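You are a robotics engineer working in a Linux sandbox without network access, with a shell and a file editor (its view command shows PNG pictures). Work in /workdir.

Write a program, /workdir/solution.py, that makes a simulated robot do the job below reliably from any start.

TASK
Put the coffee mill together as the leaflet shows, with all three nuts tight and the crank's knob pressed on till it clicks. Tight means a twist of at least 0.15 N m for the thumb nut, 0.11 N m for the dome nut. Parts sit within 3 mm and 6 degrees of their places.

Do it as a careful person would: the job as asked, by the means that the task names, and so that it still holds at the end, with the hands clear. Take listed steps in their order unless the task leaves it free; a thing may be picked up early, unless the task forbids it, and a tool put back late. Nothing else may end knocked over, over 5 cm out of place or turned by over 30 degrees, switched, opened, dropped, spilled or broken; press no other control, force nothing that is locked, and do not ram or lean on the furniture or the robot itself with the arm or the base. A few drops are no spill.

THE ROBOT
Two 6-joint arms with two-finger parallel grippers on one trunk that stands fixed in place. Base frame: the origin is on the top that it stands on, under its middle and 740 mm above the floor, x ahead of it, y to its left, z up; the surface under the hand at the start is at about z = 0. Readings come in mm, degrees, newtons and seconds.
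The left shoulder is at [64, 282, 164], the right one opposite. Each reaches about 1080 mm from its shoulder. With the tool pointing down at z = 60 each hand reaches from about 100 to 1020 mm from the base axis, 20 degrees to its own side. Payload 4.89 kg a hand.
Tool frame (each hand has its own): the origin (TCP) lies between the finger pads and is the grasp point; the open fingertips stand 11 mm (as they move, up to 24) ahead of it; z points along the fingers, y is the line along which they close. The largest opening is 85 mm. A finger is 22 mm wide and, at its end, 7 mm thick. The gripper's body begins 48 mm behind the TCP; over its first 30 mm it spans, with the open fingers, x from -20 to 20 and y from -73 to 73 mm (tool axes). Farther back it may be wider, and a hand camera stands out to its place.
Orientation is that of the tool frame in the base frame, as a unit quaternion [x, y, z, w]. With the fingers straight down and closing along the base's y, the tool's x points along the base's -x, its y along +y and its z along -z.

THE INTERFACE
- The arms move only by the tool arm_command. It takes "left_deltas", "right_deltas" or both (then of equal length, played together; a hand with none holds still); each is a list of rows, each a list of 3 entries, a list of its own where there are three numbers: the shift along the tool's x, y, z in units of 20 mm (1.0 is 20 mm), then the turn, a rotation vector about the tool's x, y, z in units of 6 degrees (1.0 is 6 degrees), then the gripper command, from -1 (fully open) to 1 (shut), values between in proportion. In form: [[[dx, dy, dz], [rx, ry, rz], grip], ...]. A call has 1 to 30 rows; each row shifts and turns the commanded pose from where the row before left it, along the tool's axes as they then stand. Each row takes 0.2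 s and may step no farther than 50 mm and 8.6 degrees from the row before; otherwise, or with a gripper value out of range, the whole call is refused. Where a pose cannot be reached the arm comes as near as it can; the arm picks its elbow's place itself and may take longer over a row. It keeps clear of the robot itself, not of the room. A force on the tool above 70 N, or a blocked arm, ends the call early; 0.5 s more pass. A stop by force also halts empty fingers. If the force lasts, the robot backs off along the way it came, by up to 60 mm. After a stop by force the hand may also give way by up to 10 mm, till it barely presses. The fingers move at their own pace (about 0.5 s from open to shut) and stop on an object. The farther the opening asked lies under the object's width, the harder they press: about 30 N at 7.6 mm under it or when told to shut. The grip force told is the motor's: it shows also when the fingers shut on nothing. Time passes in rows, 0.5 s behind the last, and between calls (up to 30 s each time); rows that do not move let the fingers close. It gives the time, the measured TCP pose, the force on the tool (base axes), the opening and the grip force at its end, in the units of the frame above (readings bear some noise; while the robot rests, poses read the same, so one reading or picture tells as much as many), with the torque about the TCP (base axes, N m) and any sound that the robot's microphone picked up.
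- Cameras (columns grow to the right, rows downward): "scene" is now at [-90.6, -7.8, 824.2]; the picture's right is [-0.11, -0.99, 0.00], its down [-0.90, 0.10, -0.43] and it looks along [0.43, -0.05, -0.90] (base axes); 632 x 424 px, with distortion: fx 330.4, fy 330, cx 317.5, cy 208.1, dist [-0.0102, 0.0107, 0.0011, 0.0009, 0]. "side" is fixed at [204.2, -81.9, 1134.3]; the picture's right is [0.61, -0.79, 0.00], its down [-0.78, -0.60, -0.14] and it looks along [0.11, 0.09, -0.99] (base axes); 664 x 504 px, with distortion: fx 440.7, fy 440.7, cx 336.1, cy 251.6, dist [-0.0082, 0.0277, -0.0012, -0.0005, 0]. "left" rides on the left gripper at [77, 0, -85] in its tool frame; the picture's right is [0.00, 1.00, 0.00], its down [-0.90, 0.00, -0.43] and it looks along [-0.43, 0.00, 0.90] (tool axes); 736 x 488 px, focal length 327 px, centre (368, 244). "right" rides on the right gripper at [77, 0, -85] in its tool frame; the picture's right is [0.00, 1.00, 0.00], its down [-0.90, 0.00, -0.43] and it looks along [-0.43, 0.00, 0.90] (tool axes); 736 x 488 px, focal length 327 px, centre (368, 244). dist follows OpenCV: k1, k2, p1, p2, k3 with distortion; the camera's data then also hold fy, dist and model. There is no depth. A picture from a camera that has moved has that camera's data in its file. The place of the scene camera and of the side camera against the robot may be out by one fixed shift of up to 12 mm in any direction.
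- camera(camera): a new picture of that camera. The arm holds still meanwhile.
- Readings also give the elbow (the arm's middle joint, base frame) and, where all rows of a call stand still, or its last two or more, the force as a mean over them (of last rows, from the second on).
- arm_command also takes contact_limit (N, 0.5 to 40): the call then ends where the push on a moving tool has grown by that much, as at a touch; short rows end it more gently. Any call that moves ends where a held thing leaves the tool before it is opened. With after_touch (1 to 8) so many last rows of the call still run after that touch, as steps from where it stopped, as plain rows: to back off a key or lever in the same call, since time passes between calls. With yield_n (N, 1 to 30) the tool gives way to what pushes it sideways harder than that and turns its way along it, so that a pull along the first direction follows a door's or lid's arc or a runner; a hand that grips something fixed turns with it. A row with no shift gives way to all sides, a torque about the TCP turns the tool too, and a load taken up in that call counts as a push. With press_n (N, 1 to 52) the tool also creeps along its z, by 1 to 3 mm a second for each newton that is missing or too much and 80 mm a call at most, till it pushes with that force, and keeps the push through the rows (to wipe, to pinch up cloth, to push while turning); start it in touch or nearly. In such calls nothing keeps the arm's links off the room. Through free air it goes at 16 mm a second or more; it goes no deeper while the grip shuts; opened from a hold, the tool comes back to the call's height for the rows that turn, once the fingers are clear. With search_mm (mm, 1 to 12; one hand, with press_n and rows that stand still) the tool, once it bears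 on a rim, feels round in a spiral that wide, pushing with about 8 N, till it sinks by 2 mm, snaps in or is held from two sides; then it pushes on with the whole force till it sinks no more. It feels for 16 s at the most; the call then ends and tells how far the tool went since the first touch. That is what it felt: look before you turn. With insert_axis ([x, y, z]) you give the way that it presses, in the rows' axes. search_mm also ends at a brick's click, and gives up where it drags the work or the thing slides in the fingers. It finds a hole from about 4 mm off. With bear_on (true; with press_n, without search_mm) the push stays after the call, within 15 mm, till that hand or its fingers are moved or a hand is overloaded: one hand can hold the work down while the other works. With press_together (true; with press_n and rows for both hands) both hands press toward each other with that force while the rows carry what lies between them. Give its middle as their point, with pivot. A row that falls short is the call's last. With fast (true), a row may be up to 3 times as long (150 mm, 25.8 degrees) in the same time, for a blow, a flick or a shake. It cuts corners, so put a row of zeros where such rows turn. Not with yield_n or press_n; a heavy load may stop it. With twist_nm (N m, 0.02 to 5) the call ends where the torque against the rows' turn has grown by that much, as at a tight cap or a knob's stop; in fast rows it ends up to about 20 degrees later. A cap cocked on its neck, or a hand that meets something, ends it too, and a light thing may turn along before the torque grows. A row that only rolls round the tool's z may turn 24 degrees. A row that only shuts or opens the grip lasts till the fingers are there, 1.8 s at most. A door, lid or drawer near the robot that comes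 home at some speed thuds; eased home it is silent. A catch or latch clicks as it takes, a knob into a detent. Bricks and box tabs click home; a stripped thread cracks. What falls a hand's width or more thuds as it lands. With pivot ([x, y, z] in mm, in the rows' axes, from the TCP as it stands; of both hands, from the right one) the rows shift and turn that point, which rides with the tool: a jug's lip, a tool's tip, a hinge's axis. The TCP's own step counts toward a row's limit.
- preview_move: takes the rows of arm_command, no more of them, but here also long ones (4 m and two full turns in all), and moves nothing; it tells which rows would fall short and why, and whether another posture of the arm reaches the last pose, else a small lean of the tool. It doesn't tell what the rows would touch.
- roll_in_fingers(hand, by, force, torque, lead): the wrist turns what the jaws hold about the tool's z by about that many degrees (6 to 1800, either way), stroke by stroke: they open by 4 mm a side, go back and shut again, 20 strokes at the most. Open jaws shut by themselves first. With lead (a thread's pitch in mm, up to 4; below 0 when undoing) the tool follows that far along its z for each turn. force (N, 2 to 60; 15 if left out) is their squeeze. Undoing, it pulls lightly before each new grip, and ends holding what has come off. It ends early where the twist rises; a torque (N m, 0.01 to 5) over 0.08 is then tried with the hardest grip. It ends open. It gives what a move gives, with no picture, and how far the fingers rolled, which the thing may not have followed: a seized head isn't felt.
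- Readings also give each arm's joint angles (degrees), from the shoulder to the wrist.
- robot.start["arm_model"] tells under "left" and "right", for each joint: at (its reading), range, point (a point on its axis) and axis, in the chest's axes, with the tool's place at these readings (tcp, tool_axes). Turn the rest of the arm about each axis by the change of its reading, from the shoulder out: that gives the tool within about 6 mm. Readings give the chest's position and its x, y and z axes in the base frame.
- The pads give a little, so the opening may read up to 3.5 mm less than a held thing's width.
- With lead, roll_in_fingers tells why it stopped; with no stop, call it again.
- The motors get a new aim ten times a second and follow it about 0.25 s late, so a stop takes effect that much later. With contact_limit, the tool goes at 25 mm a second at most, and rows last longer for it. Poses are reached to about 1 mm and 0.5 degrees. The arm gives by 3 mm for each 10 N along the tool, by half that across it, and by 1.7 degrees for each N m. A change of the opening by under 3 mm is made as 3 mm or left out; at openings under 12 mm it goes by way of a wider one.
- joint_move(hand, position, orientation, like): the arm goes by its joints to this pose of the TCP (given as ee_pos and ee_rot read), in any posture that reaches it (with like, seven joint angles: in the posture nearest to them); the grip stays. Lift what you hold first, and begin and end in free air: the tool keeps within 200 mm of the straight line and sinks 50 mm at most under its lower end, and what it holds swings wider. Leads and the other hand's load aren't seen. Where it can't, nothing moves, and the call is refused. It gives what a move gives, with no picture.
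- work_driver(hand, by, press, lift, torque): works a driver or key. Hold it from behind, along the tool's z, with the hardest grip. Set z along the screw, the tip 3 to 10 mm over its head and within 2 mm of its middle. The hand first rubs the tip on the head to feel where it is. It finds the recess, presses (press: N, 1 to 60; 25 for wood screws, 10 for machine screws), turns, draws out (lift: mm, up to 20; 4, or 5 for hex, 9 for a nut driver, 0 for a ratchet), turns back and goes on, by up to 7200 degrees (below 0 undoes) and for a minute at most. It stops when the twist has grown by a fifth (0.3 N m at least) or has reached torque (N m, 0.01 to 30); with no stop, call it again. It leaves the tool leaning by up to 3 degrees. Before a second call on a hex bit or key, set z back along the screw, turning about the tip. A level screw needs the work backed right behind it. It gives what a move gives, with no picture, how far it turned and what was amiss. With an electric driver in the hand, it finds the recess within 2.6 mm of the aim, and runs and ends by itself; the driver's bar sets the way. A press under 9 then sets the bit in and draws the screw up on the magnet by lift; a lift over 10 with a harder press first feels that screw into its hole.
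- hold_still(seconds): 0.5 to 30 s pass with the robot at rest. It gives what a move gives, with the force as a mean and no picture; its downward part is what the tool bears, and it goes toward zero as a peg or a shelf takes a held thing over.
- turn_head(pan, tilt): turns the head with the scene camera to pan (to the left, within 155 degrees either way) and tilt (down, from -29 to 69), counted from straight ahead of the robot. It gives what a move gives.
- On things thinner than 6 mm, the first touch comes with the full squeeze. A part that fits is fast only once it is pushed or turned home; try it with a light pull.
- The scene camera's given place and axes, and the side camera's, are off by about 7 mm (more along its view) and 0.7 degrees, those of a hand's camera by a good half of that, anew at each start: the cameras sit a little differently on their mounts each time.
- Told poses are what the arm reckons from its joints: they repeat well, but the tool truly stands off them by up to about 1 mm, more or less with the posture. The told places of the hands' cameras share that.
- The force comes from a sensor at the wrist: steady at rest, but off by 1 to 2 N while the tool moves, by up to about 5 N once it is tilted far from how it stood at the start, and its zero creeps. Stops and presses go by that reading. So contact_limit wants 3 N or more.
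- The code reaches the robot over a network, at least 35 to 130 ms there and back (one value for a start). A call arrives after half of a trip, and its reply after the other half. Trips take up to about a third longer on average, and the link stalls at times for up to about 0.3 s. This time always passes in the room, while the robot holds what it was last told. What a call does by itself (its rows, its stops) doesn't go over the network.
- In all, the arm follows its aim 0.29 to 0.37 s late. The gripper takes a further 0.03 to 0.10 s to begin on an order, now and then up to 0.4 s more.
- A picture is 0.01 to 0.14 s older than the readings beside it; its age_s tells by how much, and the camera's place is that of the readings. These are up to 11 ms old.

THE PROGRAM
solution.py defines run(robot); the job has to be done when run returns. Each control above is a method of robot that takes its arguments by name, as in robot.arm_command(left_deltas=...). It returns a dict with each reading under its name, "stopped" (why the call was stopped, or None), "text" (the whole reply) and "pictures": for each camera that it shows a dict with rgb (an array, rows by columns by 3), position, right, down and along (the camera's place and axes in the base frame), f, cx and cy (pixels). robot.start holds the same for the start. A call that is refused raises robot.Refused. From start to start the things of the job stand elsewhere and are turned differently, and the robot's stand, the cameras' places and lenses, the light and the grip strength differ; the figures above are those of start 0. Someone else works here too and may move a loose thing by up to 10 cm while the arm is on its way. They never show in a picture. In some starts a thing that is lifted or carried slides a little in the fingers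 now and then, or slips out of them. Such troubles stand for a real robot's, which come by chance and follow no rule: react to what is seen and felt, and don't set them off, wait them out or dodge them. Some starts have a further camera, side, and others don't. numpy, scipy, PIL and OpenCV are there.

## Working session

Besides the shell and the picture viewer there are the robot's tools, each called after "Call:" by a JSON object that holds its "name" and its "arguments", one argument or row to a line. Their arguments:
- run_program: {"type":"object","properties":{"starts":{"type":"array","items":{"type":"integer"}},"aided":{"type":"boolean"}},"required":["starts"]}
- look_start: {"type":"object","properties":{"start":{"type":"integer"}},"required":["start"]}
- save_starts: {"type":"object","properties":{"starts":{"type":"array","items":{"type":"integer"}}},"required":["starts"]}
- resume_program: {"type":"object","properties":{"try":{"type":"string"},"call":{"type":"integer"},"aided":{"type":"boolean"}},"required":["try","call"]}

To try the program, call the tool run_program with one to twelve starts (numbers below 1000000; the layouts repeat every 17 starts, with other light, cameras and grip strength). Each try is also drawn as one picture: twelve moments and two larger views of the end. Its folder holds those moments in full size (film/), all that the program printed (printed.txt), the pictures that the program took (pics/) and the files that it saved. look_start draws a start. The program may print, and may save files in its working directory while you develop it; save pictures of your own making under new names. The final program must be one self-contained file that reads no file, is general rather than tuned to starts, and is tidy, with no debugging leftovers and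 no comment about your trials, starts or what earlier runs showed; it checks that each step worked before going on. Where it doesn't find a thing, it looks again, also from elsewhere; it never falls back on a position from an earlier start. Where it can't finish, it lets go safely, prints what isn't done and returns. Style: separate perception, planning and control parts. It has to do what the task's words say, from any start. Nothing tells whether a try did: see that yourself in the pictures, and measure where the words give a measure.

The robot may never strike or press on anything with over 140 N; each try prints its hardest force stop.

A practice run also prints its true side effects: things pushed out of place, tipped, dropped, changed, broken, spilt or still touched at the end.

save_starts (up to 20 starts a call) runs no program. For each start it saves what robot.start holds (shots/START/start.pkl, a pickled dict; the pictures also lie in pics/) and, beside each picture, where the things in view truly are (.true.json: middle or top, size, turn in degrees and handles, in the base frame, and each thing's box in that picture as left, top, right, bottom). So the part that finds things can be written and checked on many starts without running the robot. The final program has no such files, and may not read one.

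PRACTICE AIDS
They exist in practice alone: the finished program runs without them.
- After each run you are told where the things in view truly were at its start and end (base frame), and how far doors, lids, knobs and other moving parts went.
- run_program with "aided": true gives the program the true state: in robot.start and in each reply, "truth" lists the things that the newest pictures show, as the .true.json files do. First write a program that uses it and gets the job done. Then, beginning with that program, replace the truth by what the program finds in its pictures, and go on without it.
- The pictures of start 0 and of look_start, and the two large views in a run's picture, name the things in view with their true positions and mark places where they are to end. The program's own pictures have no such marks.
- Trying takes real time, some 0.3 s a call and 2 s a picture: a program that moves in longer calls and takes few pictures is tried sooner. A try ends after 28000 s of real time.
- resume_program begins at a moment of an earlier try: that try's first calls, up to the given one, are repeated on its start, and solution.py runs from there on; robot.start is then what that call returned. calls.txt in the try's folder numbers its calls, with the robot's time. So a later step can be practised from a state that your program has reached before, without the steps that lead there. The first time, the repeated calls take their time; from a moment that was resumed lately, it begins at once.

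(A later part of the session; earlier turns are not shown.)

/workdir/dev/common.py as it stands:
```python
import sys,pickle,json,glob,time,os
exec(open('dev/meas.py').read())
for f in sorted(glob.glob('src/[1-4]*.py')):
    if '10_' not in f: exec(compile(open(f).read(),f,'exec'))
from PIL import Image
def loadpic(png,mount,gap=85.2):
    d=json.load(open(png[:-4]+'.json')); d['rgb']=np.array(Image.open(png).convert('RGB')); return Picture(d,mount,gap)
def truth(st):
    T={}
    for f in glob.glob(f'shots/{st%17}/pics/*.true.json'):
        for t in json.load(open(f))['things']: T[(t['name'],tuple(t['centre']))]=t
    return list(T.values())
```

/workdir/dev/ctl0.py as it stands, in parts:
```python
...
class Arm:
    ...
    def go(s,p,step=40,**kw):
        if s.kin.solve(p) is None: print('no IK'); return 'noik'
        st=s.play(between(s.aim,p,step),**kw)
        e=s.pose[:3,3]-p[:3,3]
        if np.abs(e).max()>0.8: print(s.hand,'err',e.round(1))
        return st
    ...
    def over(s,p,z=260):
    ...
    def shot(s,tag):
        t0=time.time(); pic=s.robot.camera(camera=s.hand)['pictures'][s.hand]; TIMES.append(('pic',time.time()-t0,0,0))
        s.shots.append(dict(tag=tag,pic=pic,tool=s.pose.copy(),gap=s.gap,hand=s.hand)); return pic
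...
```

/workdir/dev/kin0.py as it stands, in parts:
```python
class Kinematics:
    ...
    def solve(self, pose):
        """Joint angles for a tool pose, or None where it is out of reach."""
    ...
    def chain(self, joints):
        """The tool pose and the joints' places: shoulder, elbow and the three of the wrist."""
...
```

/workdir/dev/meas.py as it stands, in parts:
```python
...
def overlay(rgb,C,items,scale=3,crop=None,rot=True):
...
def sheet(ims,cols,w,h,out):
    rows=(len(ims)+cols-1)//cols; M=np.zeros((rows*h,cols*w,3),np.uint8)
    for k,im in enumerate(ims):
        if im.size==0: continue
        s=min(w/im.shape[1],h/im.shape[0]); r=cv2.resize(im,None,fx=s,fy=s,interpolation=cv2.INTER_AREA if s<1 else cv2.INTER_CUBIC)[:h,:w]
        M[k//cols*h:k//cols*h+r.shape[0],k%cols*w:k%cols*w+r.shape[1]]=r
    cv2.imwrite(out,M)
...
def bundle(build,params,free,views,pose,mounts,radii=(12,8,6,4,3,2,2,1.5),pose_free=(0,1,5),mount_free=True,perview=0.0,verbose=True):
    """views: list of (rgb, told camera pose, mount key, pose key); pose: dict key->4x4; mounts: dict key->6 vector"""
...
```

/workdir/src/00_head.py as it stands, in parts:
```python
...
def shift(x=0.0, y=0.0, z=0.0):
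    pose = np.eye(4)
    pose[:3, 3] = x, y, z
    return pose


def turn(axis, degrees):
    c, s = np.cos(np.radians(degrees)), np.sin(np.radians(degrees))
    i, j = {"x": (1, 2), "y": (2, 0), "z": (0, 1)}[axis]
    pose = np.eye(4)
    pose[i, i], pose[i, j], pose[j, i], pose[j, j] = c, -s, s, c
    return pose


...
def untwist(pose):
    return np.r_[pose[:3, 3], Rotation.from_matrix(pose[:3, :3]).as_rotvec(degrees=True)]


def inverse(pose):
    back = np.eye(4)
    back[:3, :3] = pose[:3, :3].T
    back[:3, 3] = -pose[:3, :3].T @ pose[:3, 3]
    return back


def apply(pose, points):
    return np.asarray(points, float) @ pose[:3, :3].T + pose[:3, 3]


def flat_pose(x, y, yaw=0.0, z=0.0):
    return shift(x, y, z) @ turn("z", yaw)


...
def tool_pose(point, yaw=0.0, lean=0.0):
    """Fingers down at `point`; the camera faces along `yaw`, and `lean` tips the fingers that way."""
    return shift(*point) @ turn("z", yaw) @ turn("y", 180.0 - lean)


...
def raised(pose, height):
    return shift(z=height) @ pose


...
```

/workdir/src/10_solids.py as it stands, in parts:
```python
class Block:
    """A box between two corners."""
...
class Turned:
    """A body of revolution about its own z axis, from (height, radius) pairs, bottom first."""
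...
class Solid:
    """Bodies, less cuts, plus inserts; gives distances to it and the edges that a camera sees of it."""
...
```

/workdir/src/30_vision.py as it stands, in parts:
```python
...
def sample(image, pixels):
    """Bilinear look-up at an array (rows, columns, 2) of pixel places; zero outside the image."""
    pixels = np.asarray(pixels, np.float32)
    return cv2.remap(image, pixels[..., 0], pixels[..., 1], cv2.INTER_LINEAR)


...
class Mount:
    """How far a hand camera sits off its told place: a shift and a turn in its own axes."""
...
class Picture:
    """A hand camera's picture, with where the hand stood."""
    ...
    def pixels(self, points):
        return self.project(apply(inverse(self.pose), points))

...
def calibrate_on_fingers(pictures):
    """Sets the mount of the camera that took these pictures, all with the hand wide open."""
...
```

View /workdir/v/a.png

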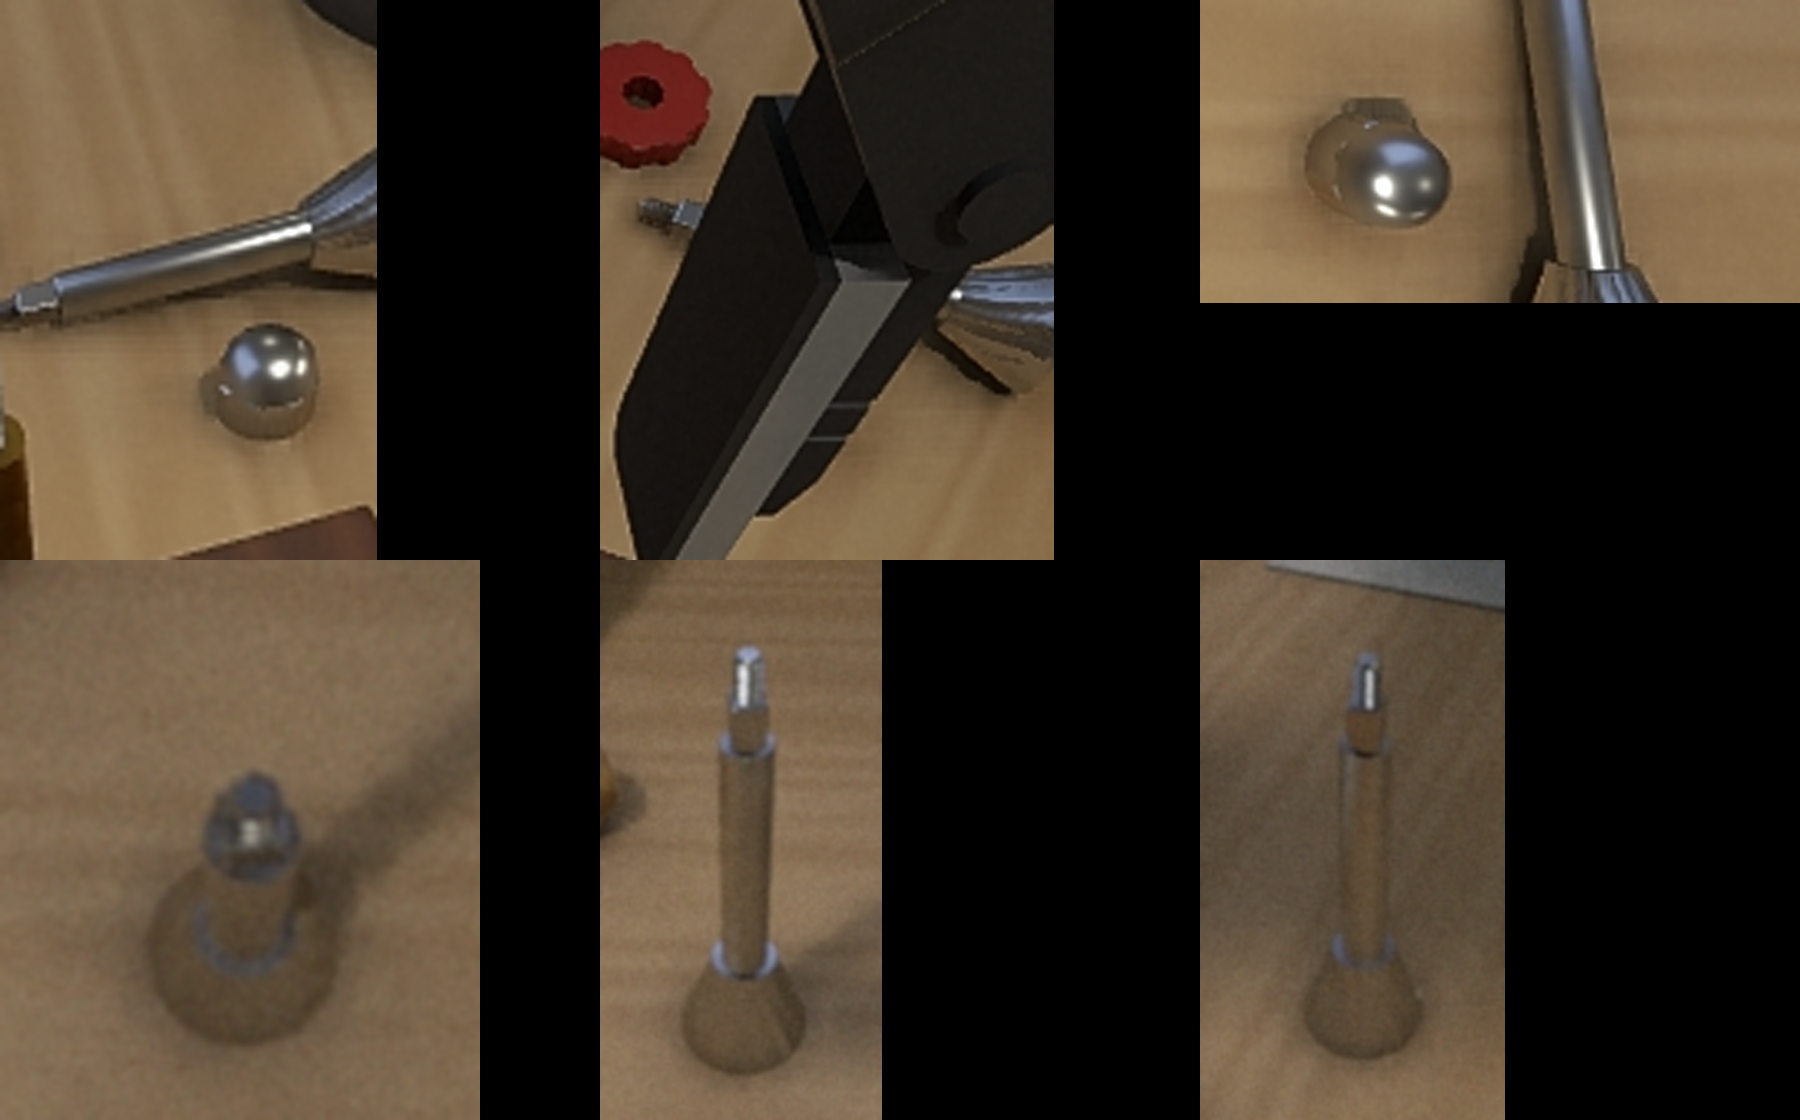

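```bash
cd /workdir; cat > dev/m_shaft.py <<'EOF'
exec(open('dev/common.py').read())
fs=sorted(f for f in glob.glob('runs/004_start5/pics/*.png') if '/000_' not in f)
M={'left':Mount(),'right':Mount()}
P=[loadpic(f,M['left' if 'left' in f else 'right']) for f in fs]
for h in M: calibrate_on_fingers([p for p in P if p.mount is M[h]][::2]); print(h,M[h].error.round(2))
def shaft(r0,z0,r1,z1,r,z2,q,z3,sr,H,tilt=0,zc=0):
    K=shift(z=zc)@turn('y',tilt)
    b=[Turned([(0,r0),(z0,r0),(z1,r1),(z1,r),(z2,r)],pose=K),Turned([(z3,sr),(H-1.5,sr),(H,sr-1)],pose=K,smooth=(1,))]
    if tilt==0: b.append(Block((-q,-q,z2),(q,q,z3)))
    else: b.append(Turned([(z2,q),(z3,q)],pose=K))
    return Solid(b,spacing=1.2)
p=dict(r0=17.,z0=1.,r1=8.5,z1=31.,r=6.,z2=96.,q=4.,z3=106.,sr=3.,H=117.)
views=[(q.rgb,q.pose,'m','c') for q in P[6:9]]
Z={'m':np.zeros(6)}
p,Q,_,cams=bundle(shaft,p,[],views,{'c':flat_pose(399,-381,-173)},Z,radii=(6,4),mount_free=False,pose_free=(0,1),verbose=False)
p,Q,_,cams=bundle(shaft,p,[k for k in p if k!='z0'],views,Q,Z,radii=(7,6,5,4,3,2,2),mount_free=False,pose_free=(0,1))
ims=[overlay(P[6+k].rgb,cams[k],[(shaft(**p),Q['c'])],5,20) for k in (1,2)]
S=pickle.load(open('runs/007_start7/shots.pkl','rb'))[:9]
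_,_,M7,cams7=pickle.load(open('v/case7.pkl','rb'))
p.update(tilt=97.3,zc=16.9)
views=[(S[i]['pic']['rgb'],cams7[i],'m','c') for i in (0,2)]
best=None
for yaw in (4,184):
    pose=flat_pose(194,-274,yaw)@shift(-58)
    p2,Q,_,cams=bundle(shaft,p,[],views,{'c':pose},Z,radii=(8,6,4,3),mount_free=False,verbose=False)
    p2,Q,_,cams=bundle(shaft,p2,[k for k in p if k!='z0'],views,Q,Z,radii=(6,5,4,3,2,2),mount_free=False)
    ims+=[overlay(views[k][0],cams[k],[(shaft(**p2),Q['c'])],5,20) for k in (0,1)]
sheet(ims,3,600,560,'v/a.png')
EOF
python3 dev/m_shaft.py
```

```text
left [-0.43 -4.56  7.16  0.2  -0.01  0.09]
right [ 2.56  1.31  0.37  0.28 -0.11 -0.09]
{'r0': 17.16, 'r1': 8.2, 'z1': 27.7, 'r': 5.82, 'z2': 95.96, 'q': 3.63, 'z3': 106.81, 'sr': 3.06, 'H': 116.33}
mounts {'m': [0.0, 0.0, 0.0, 0.0, 0.0, 0.0]}
poses {'c': ([398.11, -380.54, 0.0], np.float64(-173.0))}
med res [0.17, 0.18, 0.18]
{'r0': 17.13, 'r1': 8.02, 'z1': 27.55, 'r': 5.94, 'z2': 95.04, 'q': 1.88, 'z3': 105.92, 'sr': 3.06, 'H': 114.97, 'tilt': 95.98, 'zc': 17.67}
mounts {'m': [0.0, 0.0, 0.0, 0.0, 0.0, 0.0]}
poses {'c': ([135.93, -274.29, 0.0], np.float64(1.95))}
med res [0.14, 0.18]
{'r0': 10.75, 'r1': 11.12, 'z1': 24.04, 'r': 5.69, 'z2': 89.53, 'q': 3.19, 'z3': 104.12, 'sr': 3.06, 'H': 111.24, 'tilt': 92.7, 'zc': 11.25}
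mounts {'m': [0.0, 0.0, 0.0, 0.0, 0.0, 0.0]}
poses {'c': ([250.91, -274.49, 0.0], np.float64(178.48))}
med res [0.39, 0.41]
```

View /workdir/v/a.png

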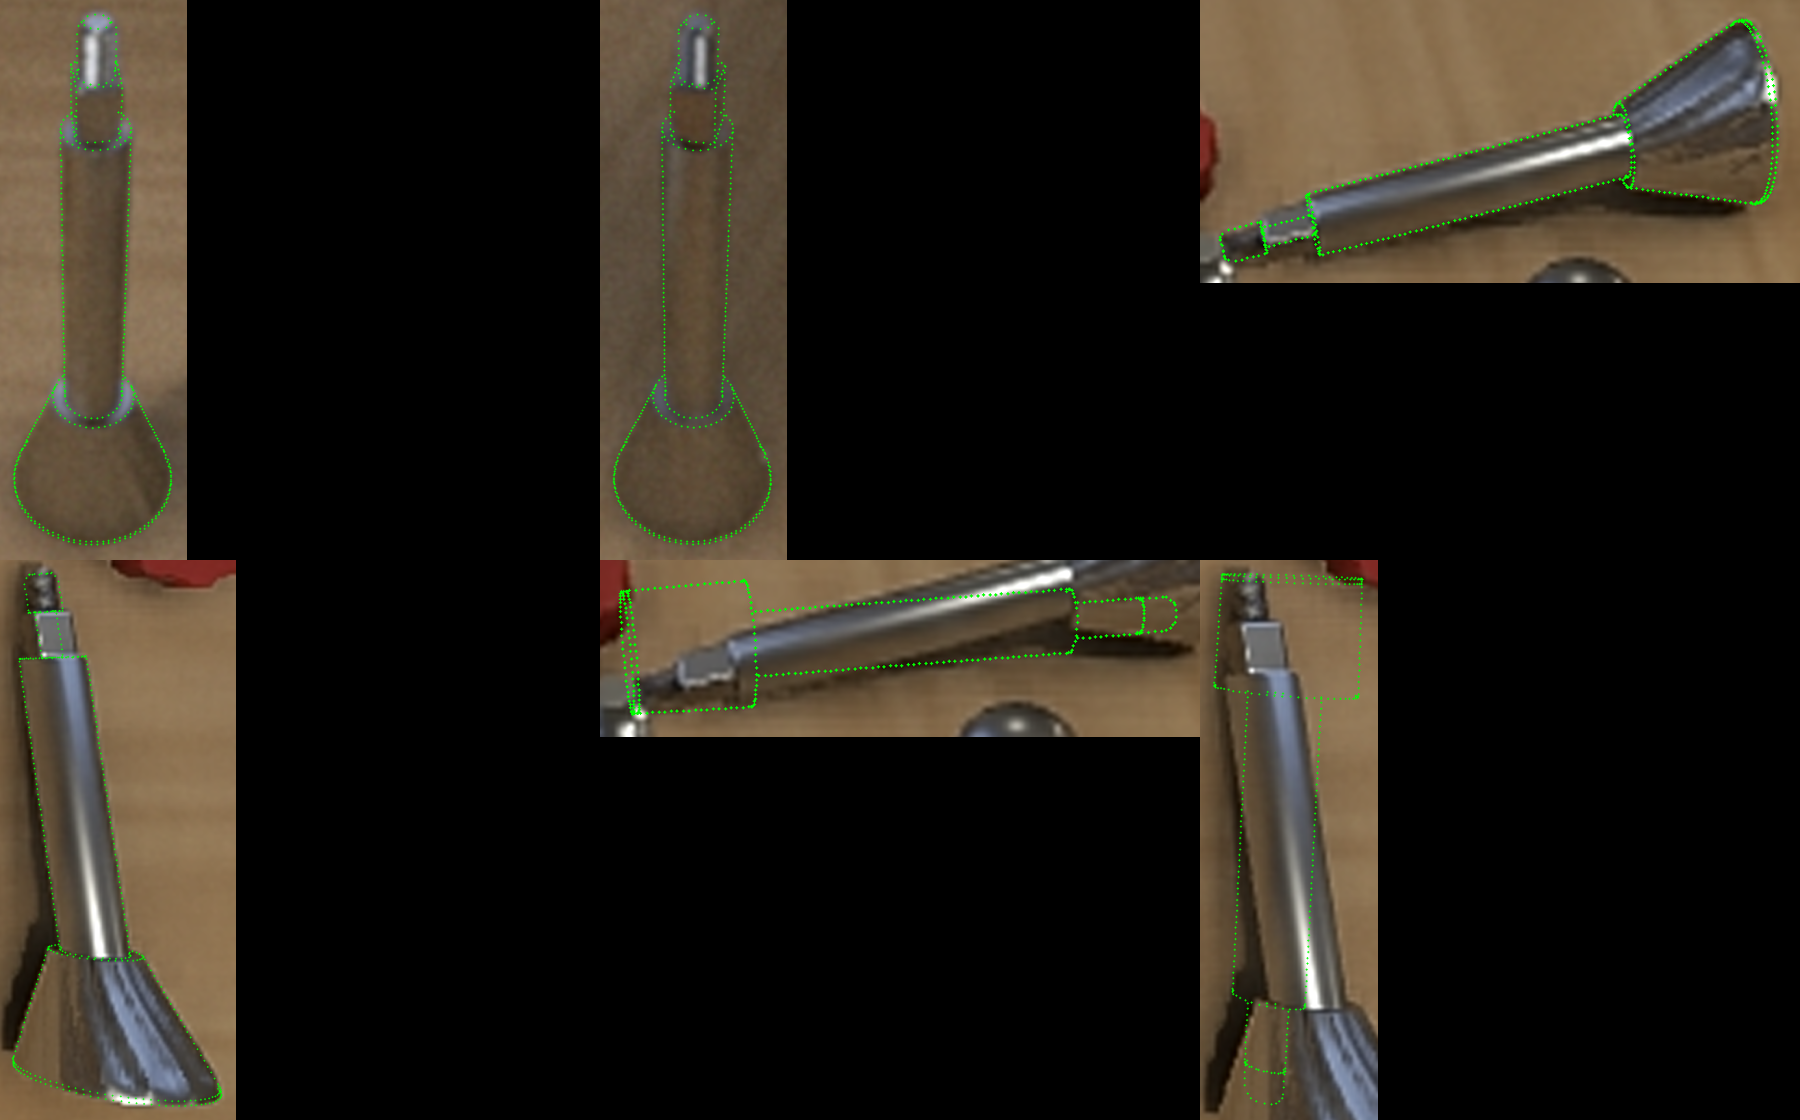

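```bash
cd /workdir; cat > dev/exp3.py <<'EOF'
def rows_of(start,path):
    rows=[]
    for p in path:
        t=untwist(inverse(start)@p); start=p; rows.append([list(t[:3]/20),list(t[3:]/6),-1.0])
    return rows
def run(robot):
    L,R=Arm(robot,'left'),Arm(robot,'right')
    seed=int(abs(robot.start['left_ee_pos'][0]*10)); rng=np.random.default_rng(seed)
    L.over(tool_pose([400,170,330],0,0),330)
    shots=[]
    for pose in (tool_pose([430,-30,330],90,60),tool_pose([560,40,330],135,60),tool_pose([400,-20,270],90,85)):
        if R.kin.solve(pose) is not None and not R.over(pose,330): R.shot('g')
        R.go(raised(R.aim,0)@shift(z=-40))
    R.over(tool_pose([430,-300,330],0,0),330)
    pickle.dump((R.shots,L.pose),open('shots.pkl','wb'))
    out=[]
    for A,B,s in ((L,R,1),(R,L,-1)):
        B.over(tool_pose([400,-s*560,400],0,0),380); A.over(tool_pose([400,s*200,300],0,0),300)
        n=0
        while n<350:
            x,y=rng.uniform(0,330),s*rng.uniform(-420,520)
            yaw=rng.uniform(-180,180); d=rng.uniform(-180,180); tilt=rng.choice([0,0,10,20,30,40])
            T=shift(x,y,rng.choice([25,25,120]))@turn('z',d)@turn('y',tilt)@turn('z',-d)@tool_pose([0,0,0],yaw)
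            top=raised(T,120); qa,qb=A.kin.solve(A.aim),A.kin.solve(top)
            if qb is None or A.kin.solve(T) is None: continue
            path=[A.kin.chain(qa+(qb-qa)*t)[0] for t in np.linspace(0,1,9)[1:]]+[raised(T,60),T]
            try: txt=robot.preview_move(**{A.hand+'_deltas':rows_of(A.aim,path)})['text']
            except robot.Refused as e: txt='REFUSED '+str(e)
            out.append((A.hand,path,txt,B.pose.copy())); n+=1
    pickle.dump((out,{k:v for k,v in robot.start.items() if k!='pictures'}),open('prev.pkl','wb'))
    print(len(out))
EOF
cat src/00_head.py dev/kin0.py dev/ctl0.py dev/exp3.py > solution.py
```

```text
(no output)
```

Call:
{"name": "run_program", "arguments": {
  "starts": [0,1,2,3]
}}

```text
start 0: the program ran to its end; ended at 72 s after 712 calls; force stops 0; side effects: none; picture: runs/009_start0/film.png
truly, at the start (base frame, mm): coffee mill case middle [254.0, 8.0, 74.0], turned -93.0 degrees; grounds drawer middle [187.0, 174.0, 23.0], turned 173.0 degrees; burr shaft middle [227.0, -297.0, 58.0], turned -33.0 degrees; ring burr middle [193.0, -399.0, 10.0], turned -124.0 degrees; copper hopper middle [200.0, -177.0, 20.0], turned -120.0 degrees; mill bridge middle [290.0, 375.0, 5.0], turned -177.0 degrees; nylon bush middle [190.0, 358.0, 5.0], turned 119.0 degrees; setting wheel middle [355.0, -335.0, 4.0], turned -175.0 degrees; mill crank middle [131.0, 1.0, 13.0], turned 87.0 degrees; thumb nut middle [365.0, 263.0, 7.0], turned -144.0 degrees; thumb nut middle [314.0, 159.0, 7.0], turned -19.0 degrees; dome nut middle [369.0, -246.0, 10.0], turned 171.0 degrees; crank knob middle [324.0, -187.0, 15.0], turned 84.0 degrees; mill leaflet middle [561.0, 9.0, 133.0], turned -93.0 degrees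; spacer sleeve middle [395.0, 535.0, 22.0], turned 90.0 degrees; espresso coffee pod middle [295.0, 483.0, 22.0], turned -64.0 degrees
truly, at the end (base frame, mm): coffee mill case middle [254.0, 8.0, 74.0], turned -93.0 degrees; grounds drawer middle [187.0, 174.0, 23.0], turned 173.0 degrees; burr shaft middle [227.0, -297.0, 58.0], turned -33.0 degrees; ring burr middle [193.0, -399.0, 10.0], turned -124.0 degrees; copper hopper middle [200.0, -177.0, 20.0], turned -120.0 degrees; mill bridge middle [290.0, 375.0, 5.0], turned -177.0 degrees; nylon bush middle [190.0, 358.0, 5.0], turned 119.0 degrees; setting wheel middle [355.0, -335.0, 4.0], turned -175.0 degrees; mill crank middle [131.0, 1.0, 13.0], turned 87.0 degrees; thumb nut middle [365.0, 263.0, 7.0], turned -144.0 degrees; thumb nut middle [314.0, 159.0, 7.0], turned -19.0 degrees; dome nut middle [369.0, -246.0, 10.0], turned 171.0 degrees; crank knob middle [324.0, -187.0, 15.0], turned 84.0 degrees; mill leaflet middle [561.0, 9.0, 133.0], turned -93.0 degrees; spacer sleeve middle [395.0, 535.0, 22.0], turned 90.0 degrees; espresso coffee pod middle [295.0, 565.0, 22.0], turned -81.0 degrees
stopped stopped in row 7 (right hand): the arm was blocked (hand on something outside); the commanded pose is now the measured one
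right err [-0.8  0.1  0.1]
stopped stopped in row 1 (right hand): the arm was blocked (hand on something outside); the commanded pose is now the measured one
right err [-25.1  21.8 -16.1]
700

start 1: the program ran to its end; ended at 75 s after 712 calls; force stops 0; side effects: none; picture: runs/009_start1/film.png
truly, at the start (base frame, mm): coffee mill case middle [333.0, -72.0, 74.0], turned -97.0 degrees; grounds drawer middle [374.0, 89.0, 23.0], turned 87.0 degrees; burr shaft middle [329.0, -273.0, 58.0], turned 61.0 degrees; ring burr middle [150.0, 50.0, 10.0], turned 44.0 degrees; copper hopper middle [524.0, -351.0, 20.0], turned -133.0 degrees; mill bridge middle [252.0, 116.0, 5.0], turned -85.0 degrees; nylon bush middle [451.0, -12.0, 5.0], turned 54.0 degrees; setting wheel middle [208.0, -305.0, 4.0], turned -131.0 degrees; mill crank middle [125.0, 178.0, 13.0], turned -52.0 degrees; thumb nut middle [439.0, 193.0, 7.0], turned 86.0 degrees; thumb nut middle [304.0, 254.0, 7.0], turned -147.0 degrees; dome nut middle [219.0, -198.0, 10.0], turned -88.0 degrees; crank knob middle [322.0, -354.0, 15.0], turned -60.0 degrees; mill leaflet middle [623.0, -26.0, 133.0], turned -88.0 degrees
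truly, at the end (base frame, mm): coffee mill case middle [333.0, -72.0, 74.0], turned -97.0 degrees; grounds drawer middle [374.0, 89.0, 23.0], turned 87.0 degrees; burr shaft middle [329.0, -273.0, 58.0], turned 61.0 degrees; ring burr middle [150.0, 50.0, 10.0], turned 44.0 degrees; copper hopper middle [524.0, -351.0, 20.0], turned -133.0 degrees; mill bridge middle [252.0, 116.0, 5.0], turned -85.0 degrees; nylon bush middle [451.0, -12.0, 5.0], turned 54.0 degrees; setting wheel middle [208.0, -305.0, 4.0], turned -131.0 degrees; mill crank middle [125.0, 178.0, 13.0], turned -52.0 degrees; thumb nut middle [439.0, 193.0, 7.0], turned 86.0 degrees; thumb nut middle [304.0, 254.0, 7.0], turned -147.0 degrees; dome nut middle [219.0, -198.0, 10.0], turned -88.0 degrees; crank knob middle [322.0, -354.0, 15.0], turned -60.0 degrees; mill leaflet middle [623.0, -26.0, 133.0], turned -88.0 degrees; espresso coffee pod middle [345.0, 515.0, 22.0], turned -81.0 degrees; spacer sleeve middle [445.0, 485.0, 22.0], turned 90.0 degrees
right err [-0.8 -0.2  0.2]
stopped stopped in row 7 (right hand): the arm was blocked (hand on something outside); the commanded pose is now the measured one
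stopped stopped in row 1 (right hand): the arm was blocked; the commanded pose is now the measured one
right err [-25.1  23.1 -18.3]
stopped stopped in row 1 (right hand): the arm was blocked (hand on something outside); the commanded pose is now the measured one
right err [-25.1  23.2 -18. ]
700

start 2: the program ran to its end; ended at 102 s after 713 calls; force stops 0; side effects: none; picture: runs/009_start2/film.png
truly, at the start (base frame, mm): coffee mill case middle [412.0, -80.0, 74.0], turned -1.0 degrees; grounds drawer middle [198.0, 64.0, 23.0], turned -91.0 degrees; burr shaft middle [309.0, -155.0, 58.0], turned -165.0 degrees; ring burr middle [574.0, -364.0, 10.0], turned -31.0 degrees; copper hopper middle [435.0, -337.0, 20.0], turned 90.0 degrees; mill bridge middle [348.0, 159.0, 5.0], turned 76.0 degrees; nylon bush middle [92.0, 264.0, 5.0], turned -50.0 degrees; setting wheel middle [228.0, -307.0, 4.0], turned 133.0 degrees; mill crank middle [455.0, 246.0, 13.0], turned 106.0 degrees; thumb nut middle [207.0, -40.0, 7.0], turned -8.0 degrees; thumb nut middle [305.0, 352.0, 7.0], turned 164.0 degrees; dome nut middle [147.0, -190.0, 10.0], turned 40.0 degrees; crank knob middle [351.0, -244.0, 15.0], turned 84.0 degrees; mill leaflet middle [618.0, -22.0, 133.0], turned -87.0 degrees; tap leaflet middle [434.0, -770.0, 133.0], turned -90.0 degrees
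truly, at the end (base frame, mm): coffee mill case middle [412.0, -80.0, 74.0], turned -1.0 degrees; grounds drawer middle [198.0, 64.0, 23.0], turned -91.0 degrees; burr shaft middle [309.0, -155.0, 58.0], turned -165.0 degrees; ring burr middle [574.0, -364.0, 10.0], turned -31.0 degrees; copper hopper middle [435.0, -337.0, 20.0], turned 90.0 degrees; mill bridge middle [348.0, 159.0, 5.0], turned 76.0 degrees; nylon bush middle [92.0, 264.0, 5.0], turned -50.0 degrees; setting wheel middle [228.0, -307.0, 4.0], turned 133.0 degrees; mill crank middle [455.0, 246.0, 13.0], turned 106.0 degrees; thumb nut middle [207.0, -40.0, 7.0], turned -8.0 degrees; thumb nut middle [305.0, 352.0, 7.0], turned 164.0 degrees; dome nut middle [147.0, -190.0, 10.0], turned 40.0 degrees; crank knob middle [351.0, -244.0, 15.0], turned 84.0 degrees; mill leaflet middle [618.0, -22.0, 133.0], turned -87.0 degrees; espresso coffee pod middle [345.0, 515.0, 22.0], turned -81.0 degrees; carousel post middle [255.0, 610.0, 65.0], turned 90.0 degrees
stopped stopped in row 2 (right hand): the arm was blocked (hand on something outside); the commanded pose is now the measured one
right err [-37.2  16.3 -15.7]
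700

start 3: the program ran to its end; ended at 72 s after 713 calls; force stops 0; side effects: none; picture: runs/009_start3/film.png
truly, at the start (base frame, mm): coffee mill case middle [346.0, 45.0, 74.0], turned -99.0 degrees; grounds drawer middle [192.0, 4.0, 23.0], turned 178.0 degrees; burr shaft middle [87.0, -37.0, 58.0], turned -69.0 degrees; ring burr middle [418.0, 175.0, 10.0], turned -77.0 degrees; copper hopper middle [435.0, -94.0, 20.0], turned -91.0 degrees; mill bridge middle [426.0, 444.0, 5.0], turned 3.0 degrees; nylon bush middle [202.0, 153.0, 5.0], turned -90.0 degrees; setting wheel middle [335.0, -199.0, 4.0], turned 146.0 degrees; mill crank middle [168.0, 252.0, 13.0], turned 173.0 degrees; thumb nut middle [377.0, 382.0, 7.0], turned 9.0 degrees; thumb nut middle [300.0, 209.0, 7.0], turned 30.0 degrees; dome nut middle [457.0, -181.0, 10.0], turned -179.0 degrees; crank knob middle [186.0, -221.0, 15.0], turned 17.0 degrees; spacer sleeve middle [445.0, 585.0, 22.0], turned 90.0 degrees; mill leaflet middle [623.0, 61.0, 133.0], turned -88.0 degrees; carousel leaflet middle [636.0, 840.0, 133.0], turned -90.0 degrees
truly, at the end (base frame, mm): coffee mill case middle [346.0, 45.0, 74.0], turned -99.0 degrees; grounds drawer middle [192.0, 4.0, 23.0], turned 178.0 degrees; burr shaft middle [87.0, -37.0, 58.0], turned -69.0 degrees; ring burr middle [418.0, 175.0, 10.0], turned -77.0 degrees; copper hopper middle [435.0, -94.0, 20.0], turned -91.0 degrees; mill bridge middle [426.0, 444.0, 5.0], turned 3.0 degrees; nylon bush middle [202.0, 153.0, 5.0], turned -90.0 degrees; setting wheel middle [335.0, -199.0, 4.0], turned 146.0 degrees; mill crank middle [168.0, 252.0, 13.0], turned 173.0 degrees; thumb nut middle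 [377.0, 382.0, 7.0], turned 9.0 degrees; thumb nut middle [300.0, 209.0, 7.0], turned 30.0 degrees; dome nut middle [457.0, -181.0, 10.0], turned -179.0 degrees; crank knob middle [186.0, -221.0, 15.0], turned 17.0 degrees; spacer sleeve middle [445.0, 585.0, 22.0], turned 90.0 degrees; mill leaflet middle [623.0, 61.0, 133.0], turned -88.0 degrees; pod wheel middle [445.0, 725.0, 12.0], turned -45.0 degrees
700
```

```bash
cd /workdir; python3 - <<'EOF'
exec(open('dev/common.py').read())
import re,collections
C=collections.Counter()
for st in range(4):
    out,start=pickle.load(open(f'runs/009_start{st}/prev.pkl','rb'))
    for h,path,txt,o in out: C[re.sub(r'[-\d.]+','#',txt)[:330]]+=1
for k,v in C.most_common(14): print(v,k,'\n')
ims=[]
for st in (0,3):
    sh,lp=pickle.load(open(f'runs/009_start{st}/shots.pkl','rb')); ims+=[s['pic']['rgb'][::-1,::-1,::-1] for s in sh]
sheet(ims,2,736,488,'v/a.png')
EOF
```

```text
1573 every row is in reach 

142 right hand would fall short: row #, #, #, # (row #: the arm would meet the other arm; short by # mm and # degrees; no clear posture reaches the last pose from here) 

141 left hand would fall short: row #, #, #, # (row #: the arm would meet the other arm; short by # mm and # degrees; no clear posture reaches the last pose from here) 

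76 right hand would fall short: row #, #, # (row #: the arm would meet the other arm; short by # mm and # degrees; no clear posture reaches the last pose from here; it does with the tool turned by [#, #, #] degrees about the base axes) 

73 left hand would fall short: row #, #, # (row #: the arm would meet the other arm; short by # mm and # degrees; no clear posture reaches the last pose from here; it does with the tool turned by [#, #, #] degrees about the base axes) 

68 left hand would fall short: row #, #, # (row #: the arm would meet the other arm; short by # mm and # degrees; no clear posture reaches the last pose from here) 

65 right hand would fall short: row #, #, # (row #: the arm would meet the other arm; short by # mm and # degrees; no clear posture reaches the last pose from here) 

51 left hand would fall short: row #, #, #, #, # (row #: the arm would meet the other arm; short by # mm and # degrees; no clear posture reaches the last pose from here) 

43 left hand would fall short: row #, #, #, # (row #: the arm would meet the other arm; short by # mm and # degrees; no clear posture reaches the last pose from here; it does with the tool turned by [#, #, #] degrees about the base axes) 

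42 right hand would fall short: row #, #, #, #, # (row #: the arm would meet the other arm; short by # mm and # degrees; no clear posture reaches the last pose from here) 

38 right hand would fall short: row #, #, #, # (row #: the arm would meet the other arm; short by # mm and # degrees; no clear posture reaches the last pose from here; it does with the tool turned by [#, #, #] degrees about the base axes) 

35 right hand would fall short: row # (row #: the arm would meet the robot's body; short by # mm and # degrees; no clear posture reaches the last pose from here; it does with the tool turned by [#, #, #] degrees about the base axes) 

31 left hand would fall short: row #, #, # (row #: the arm would meet the robot's body; short by # mm and # degrees; no clear posture reaches the last pose from here) 

29 right hand would fall short: row #, #, # (row #: the arm would meet the robot's body; short by # mm and # degrees; no clear posture reaches the last pose from here; it does with the tool turned by [#, #, #] degrees about the base axes) 
```

View /workdir/runs/009_start0/film.png

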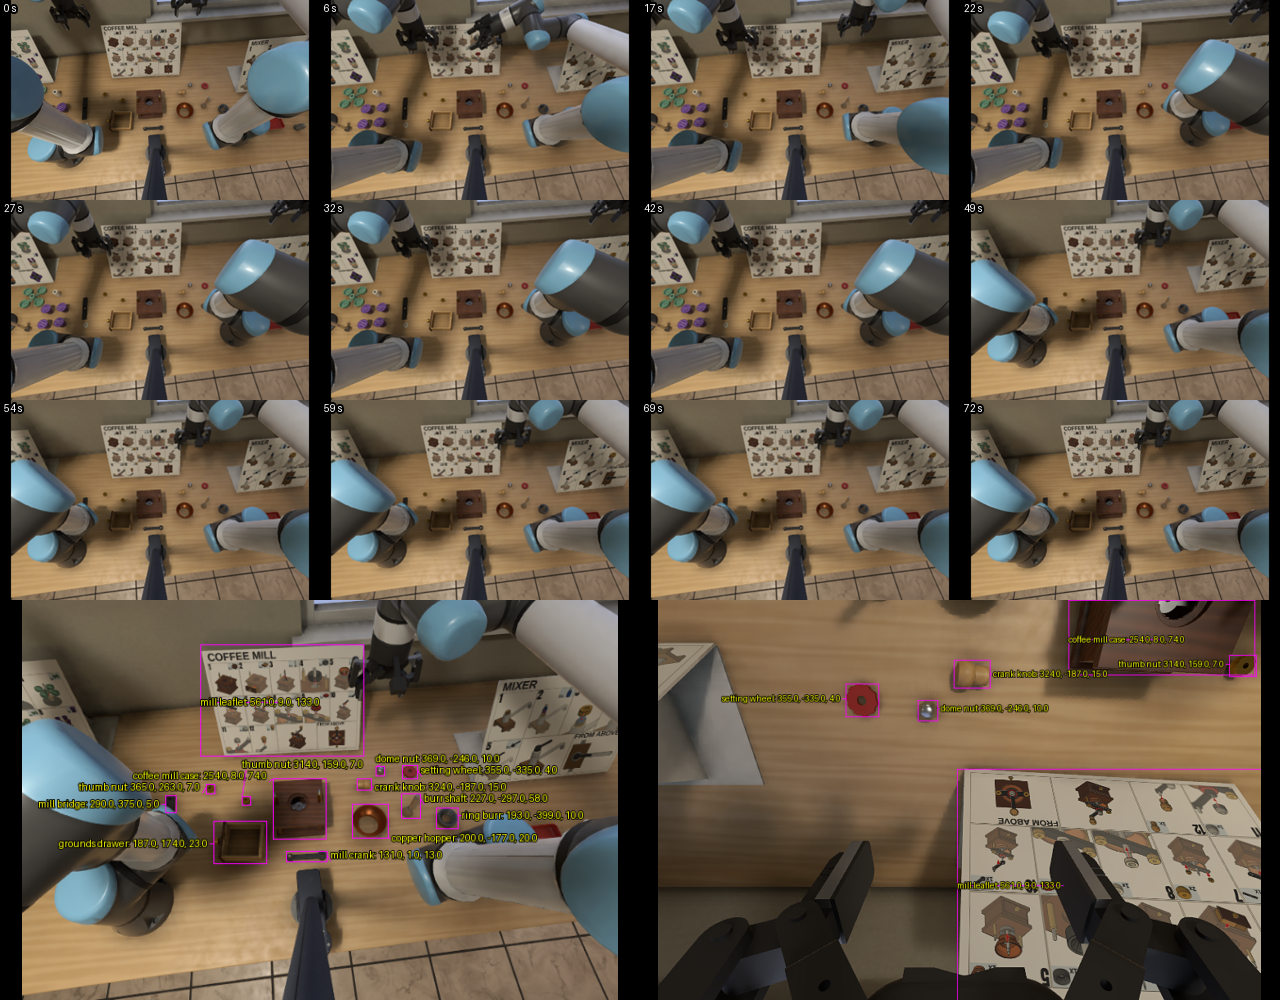

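View /workdir/v/a.png

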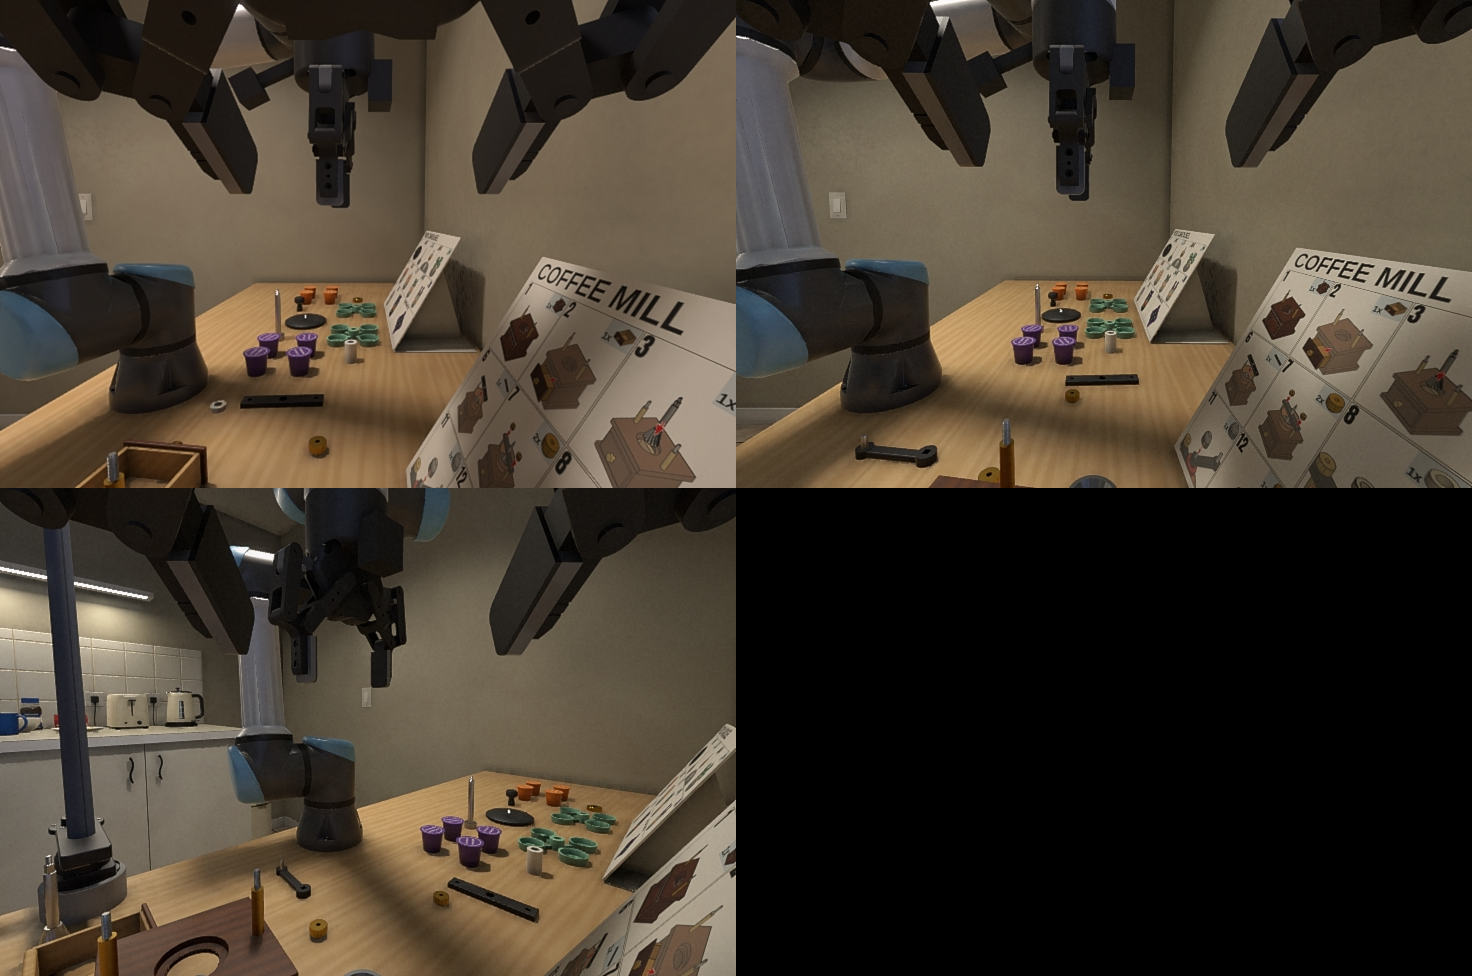

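```bash
cd /workdir; python3 - <<'EOF'
exec(open('dev/common.py').read())
import re,collections
C=collections.Counter()
for st in range(4):
    out,start=pickle.load(open(f'runs/009_start{st}/prev.pkl','rb'))
    for h,path,txt,o in out:
        m=re.search(r'\(row \d+: ([^;]*);',txt); C[m.group(1) if m else txt[:60]]+=1
print(C)
print([t for _,_,t,_ in out if 'short' in t][:3]); print(start['arm_model']['left'])
EOF
```

```text
Counter({'every row is in reach': 1573, 'the arm would meet the other arm': 924, "the arm would meet the robot's body": 303})
['left hand would fall short: row 8, 9, 10 (row 8: the arm would meet the other arm; short by 69.0 mm and 7.0 degrees; no clear posture reaches the last pose from here)', "left hand would fall short: row 10 (row 10: the arm would meet the robot's body; short by 25.0 mm and 0.0 degrees; no clear posture reaches the last pose from here)", 'left hand would fall short: row 7, 8, 9, 10 (row 7: the arm would meet the other arm; short by 76.0 mm and 13.0 degrees; no clear posture reaches the last pose from here; it does with the tool turned by [-10.0, -7.0, -9.0] degrees about the base axes)']
{'at': [-28.8, 2.04, 0.0, 88.59, 90.63, 90.0, -28.97], 'range': [[-170.0, 170.0], [-95.0, 112.0], [0.0, 0.0], [2.0, 164.0], [-66.0, 273.0], [-170.0, 170.0], [-175.0, 175.0]], 'point': [[60.0, 420.0, 0.0], [126.5, 299.1, 0.0], [126.5, 299.1, 0.0], [76.6, 421.1, 424.8], [420.1, 610.0, 420.5], [481.3, 498.7, 420.5], [568.9, 546.8, 320.5]], 'axis': [[0.0, 0.0, -1.0], [-0.4817, 0.8763, 0.0], [0.0, 0.0, 0.0], [-0.4817, 0.8763, 0.0], [0.4817, -0.8763, 0.0], [0.8763, 0.4817, 0.0001], [-0.0001, 0.0, 1.0]], 'slides': [False, False, False, False, False, False, False], 'tcp': [568.9, 546.8, 178.5], 'tool_axes': [[-1.0, 0.003, -0.0001], [0.003, 1.0, 0.0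], [0.0001, 0.0, -1.0]]}
```

```bash
cd /workdir; python3 - <<'EOF'
exec(open('dev/common.py').read())
ims=[]
for st,k,plane in ((3,0,'xz'),(0,0,'xz'),(3,1,'yz')):
    sh,lp=pickle.load(open(f'runs/009_start{st}/shots.pkl','rb')); m=Mount(); ps=[Picture(s['pic'],m,85.2) for s in sh]; calibrate_on_fingers(ps); p=ps[k]
    a,z=np.meshgrid(np.arange(-120,120,0.4),np.arange(-170,30,0.4))
    P=np.stack([a,0*a,z],-1) if plane=='xz' else np.stack([0*a,a,z],-1)
    im=sample(p.rgb,p.pixels(apply(lp,P)))[...,::-1]; im=np.clip(im*2.2,0,255).astype(np.uint8)
    for t in range(-120,120,20): cv2.line(im,(int((t+120)/0.4),0),(int((t+120)/0.4),500),(0,120,0),1); cv2.putText(im,str(t),(int((t+120)/0.4),495),0,0.35,(0,0,255))
    for t in range(-160,30,20): cv2.line(im,(0,int((t+170)/0.4)),(600,int((t+170)/0.4)),(0,120,0),1); cv2.putText(im,str(t),(0,int((t+170)/0.4)),0,0.35,(0,0,255))
    ims.append(im); print(apply(inverse(lp),p.pose[:3,3]).round())
sheet(ims,3,600,500,'v/a.png')
EOF
```

```text
[ -28. -307.   29.]
[ -32. -318.   20.]
[-235. -206.   30.]
```

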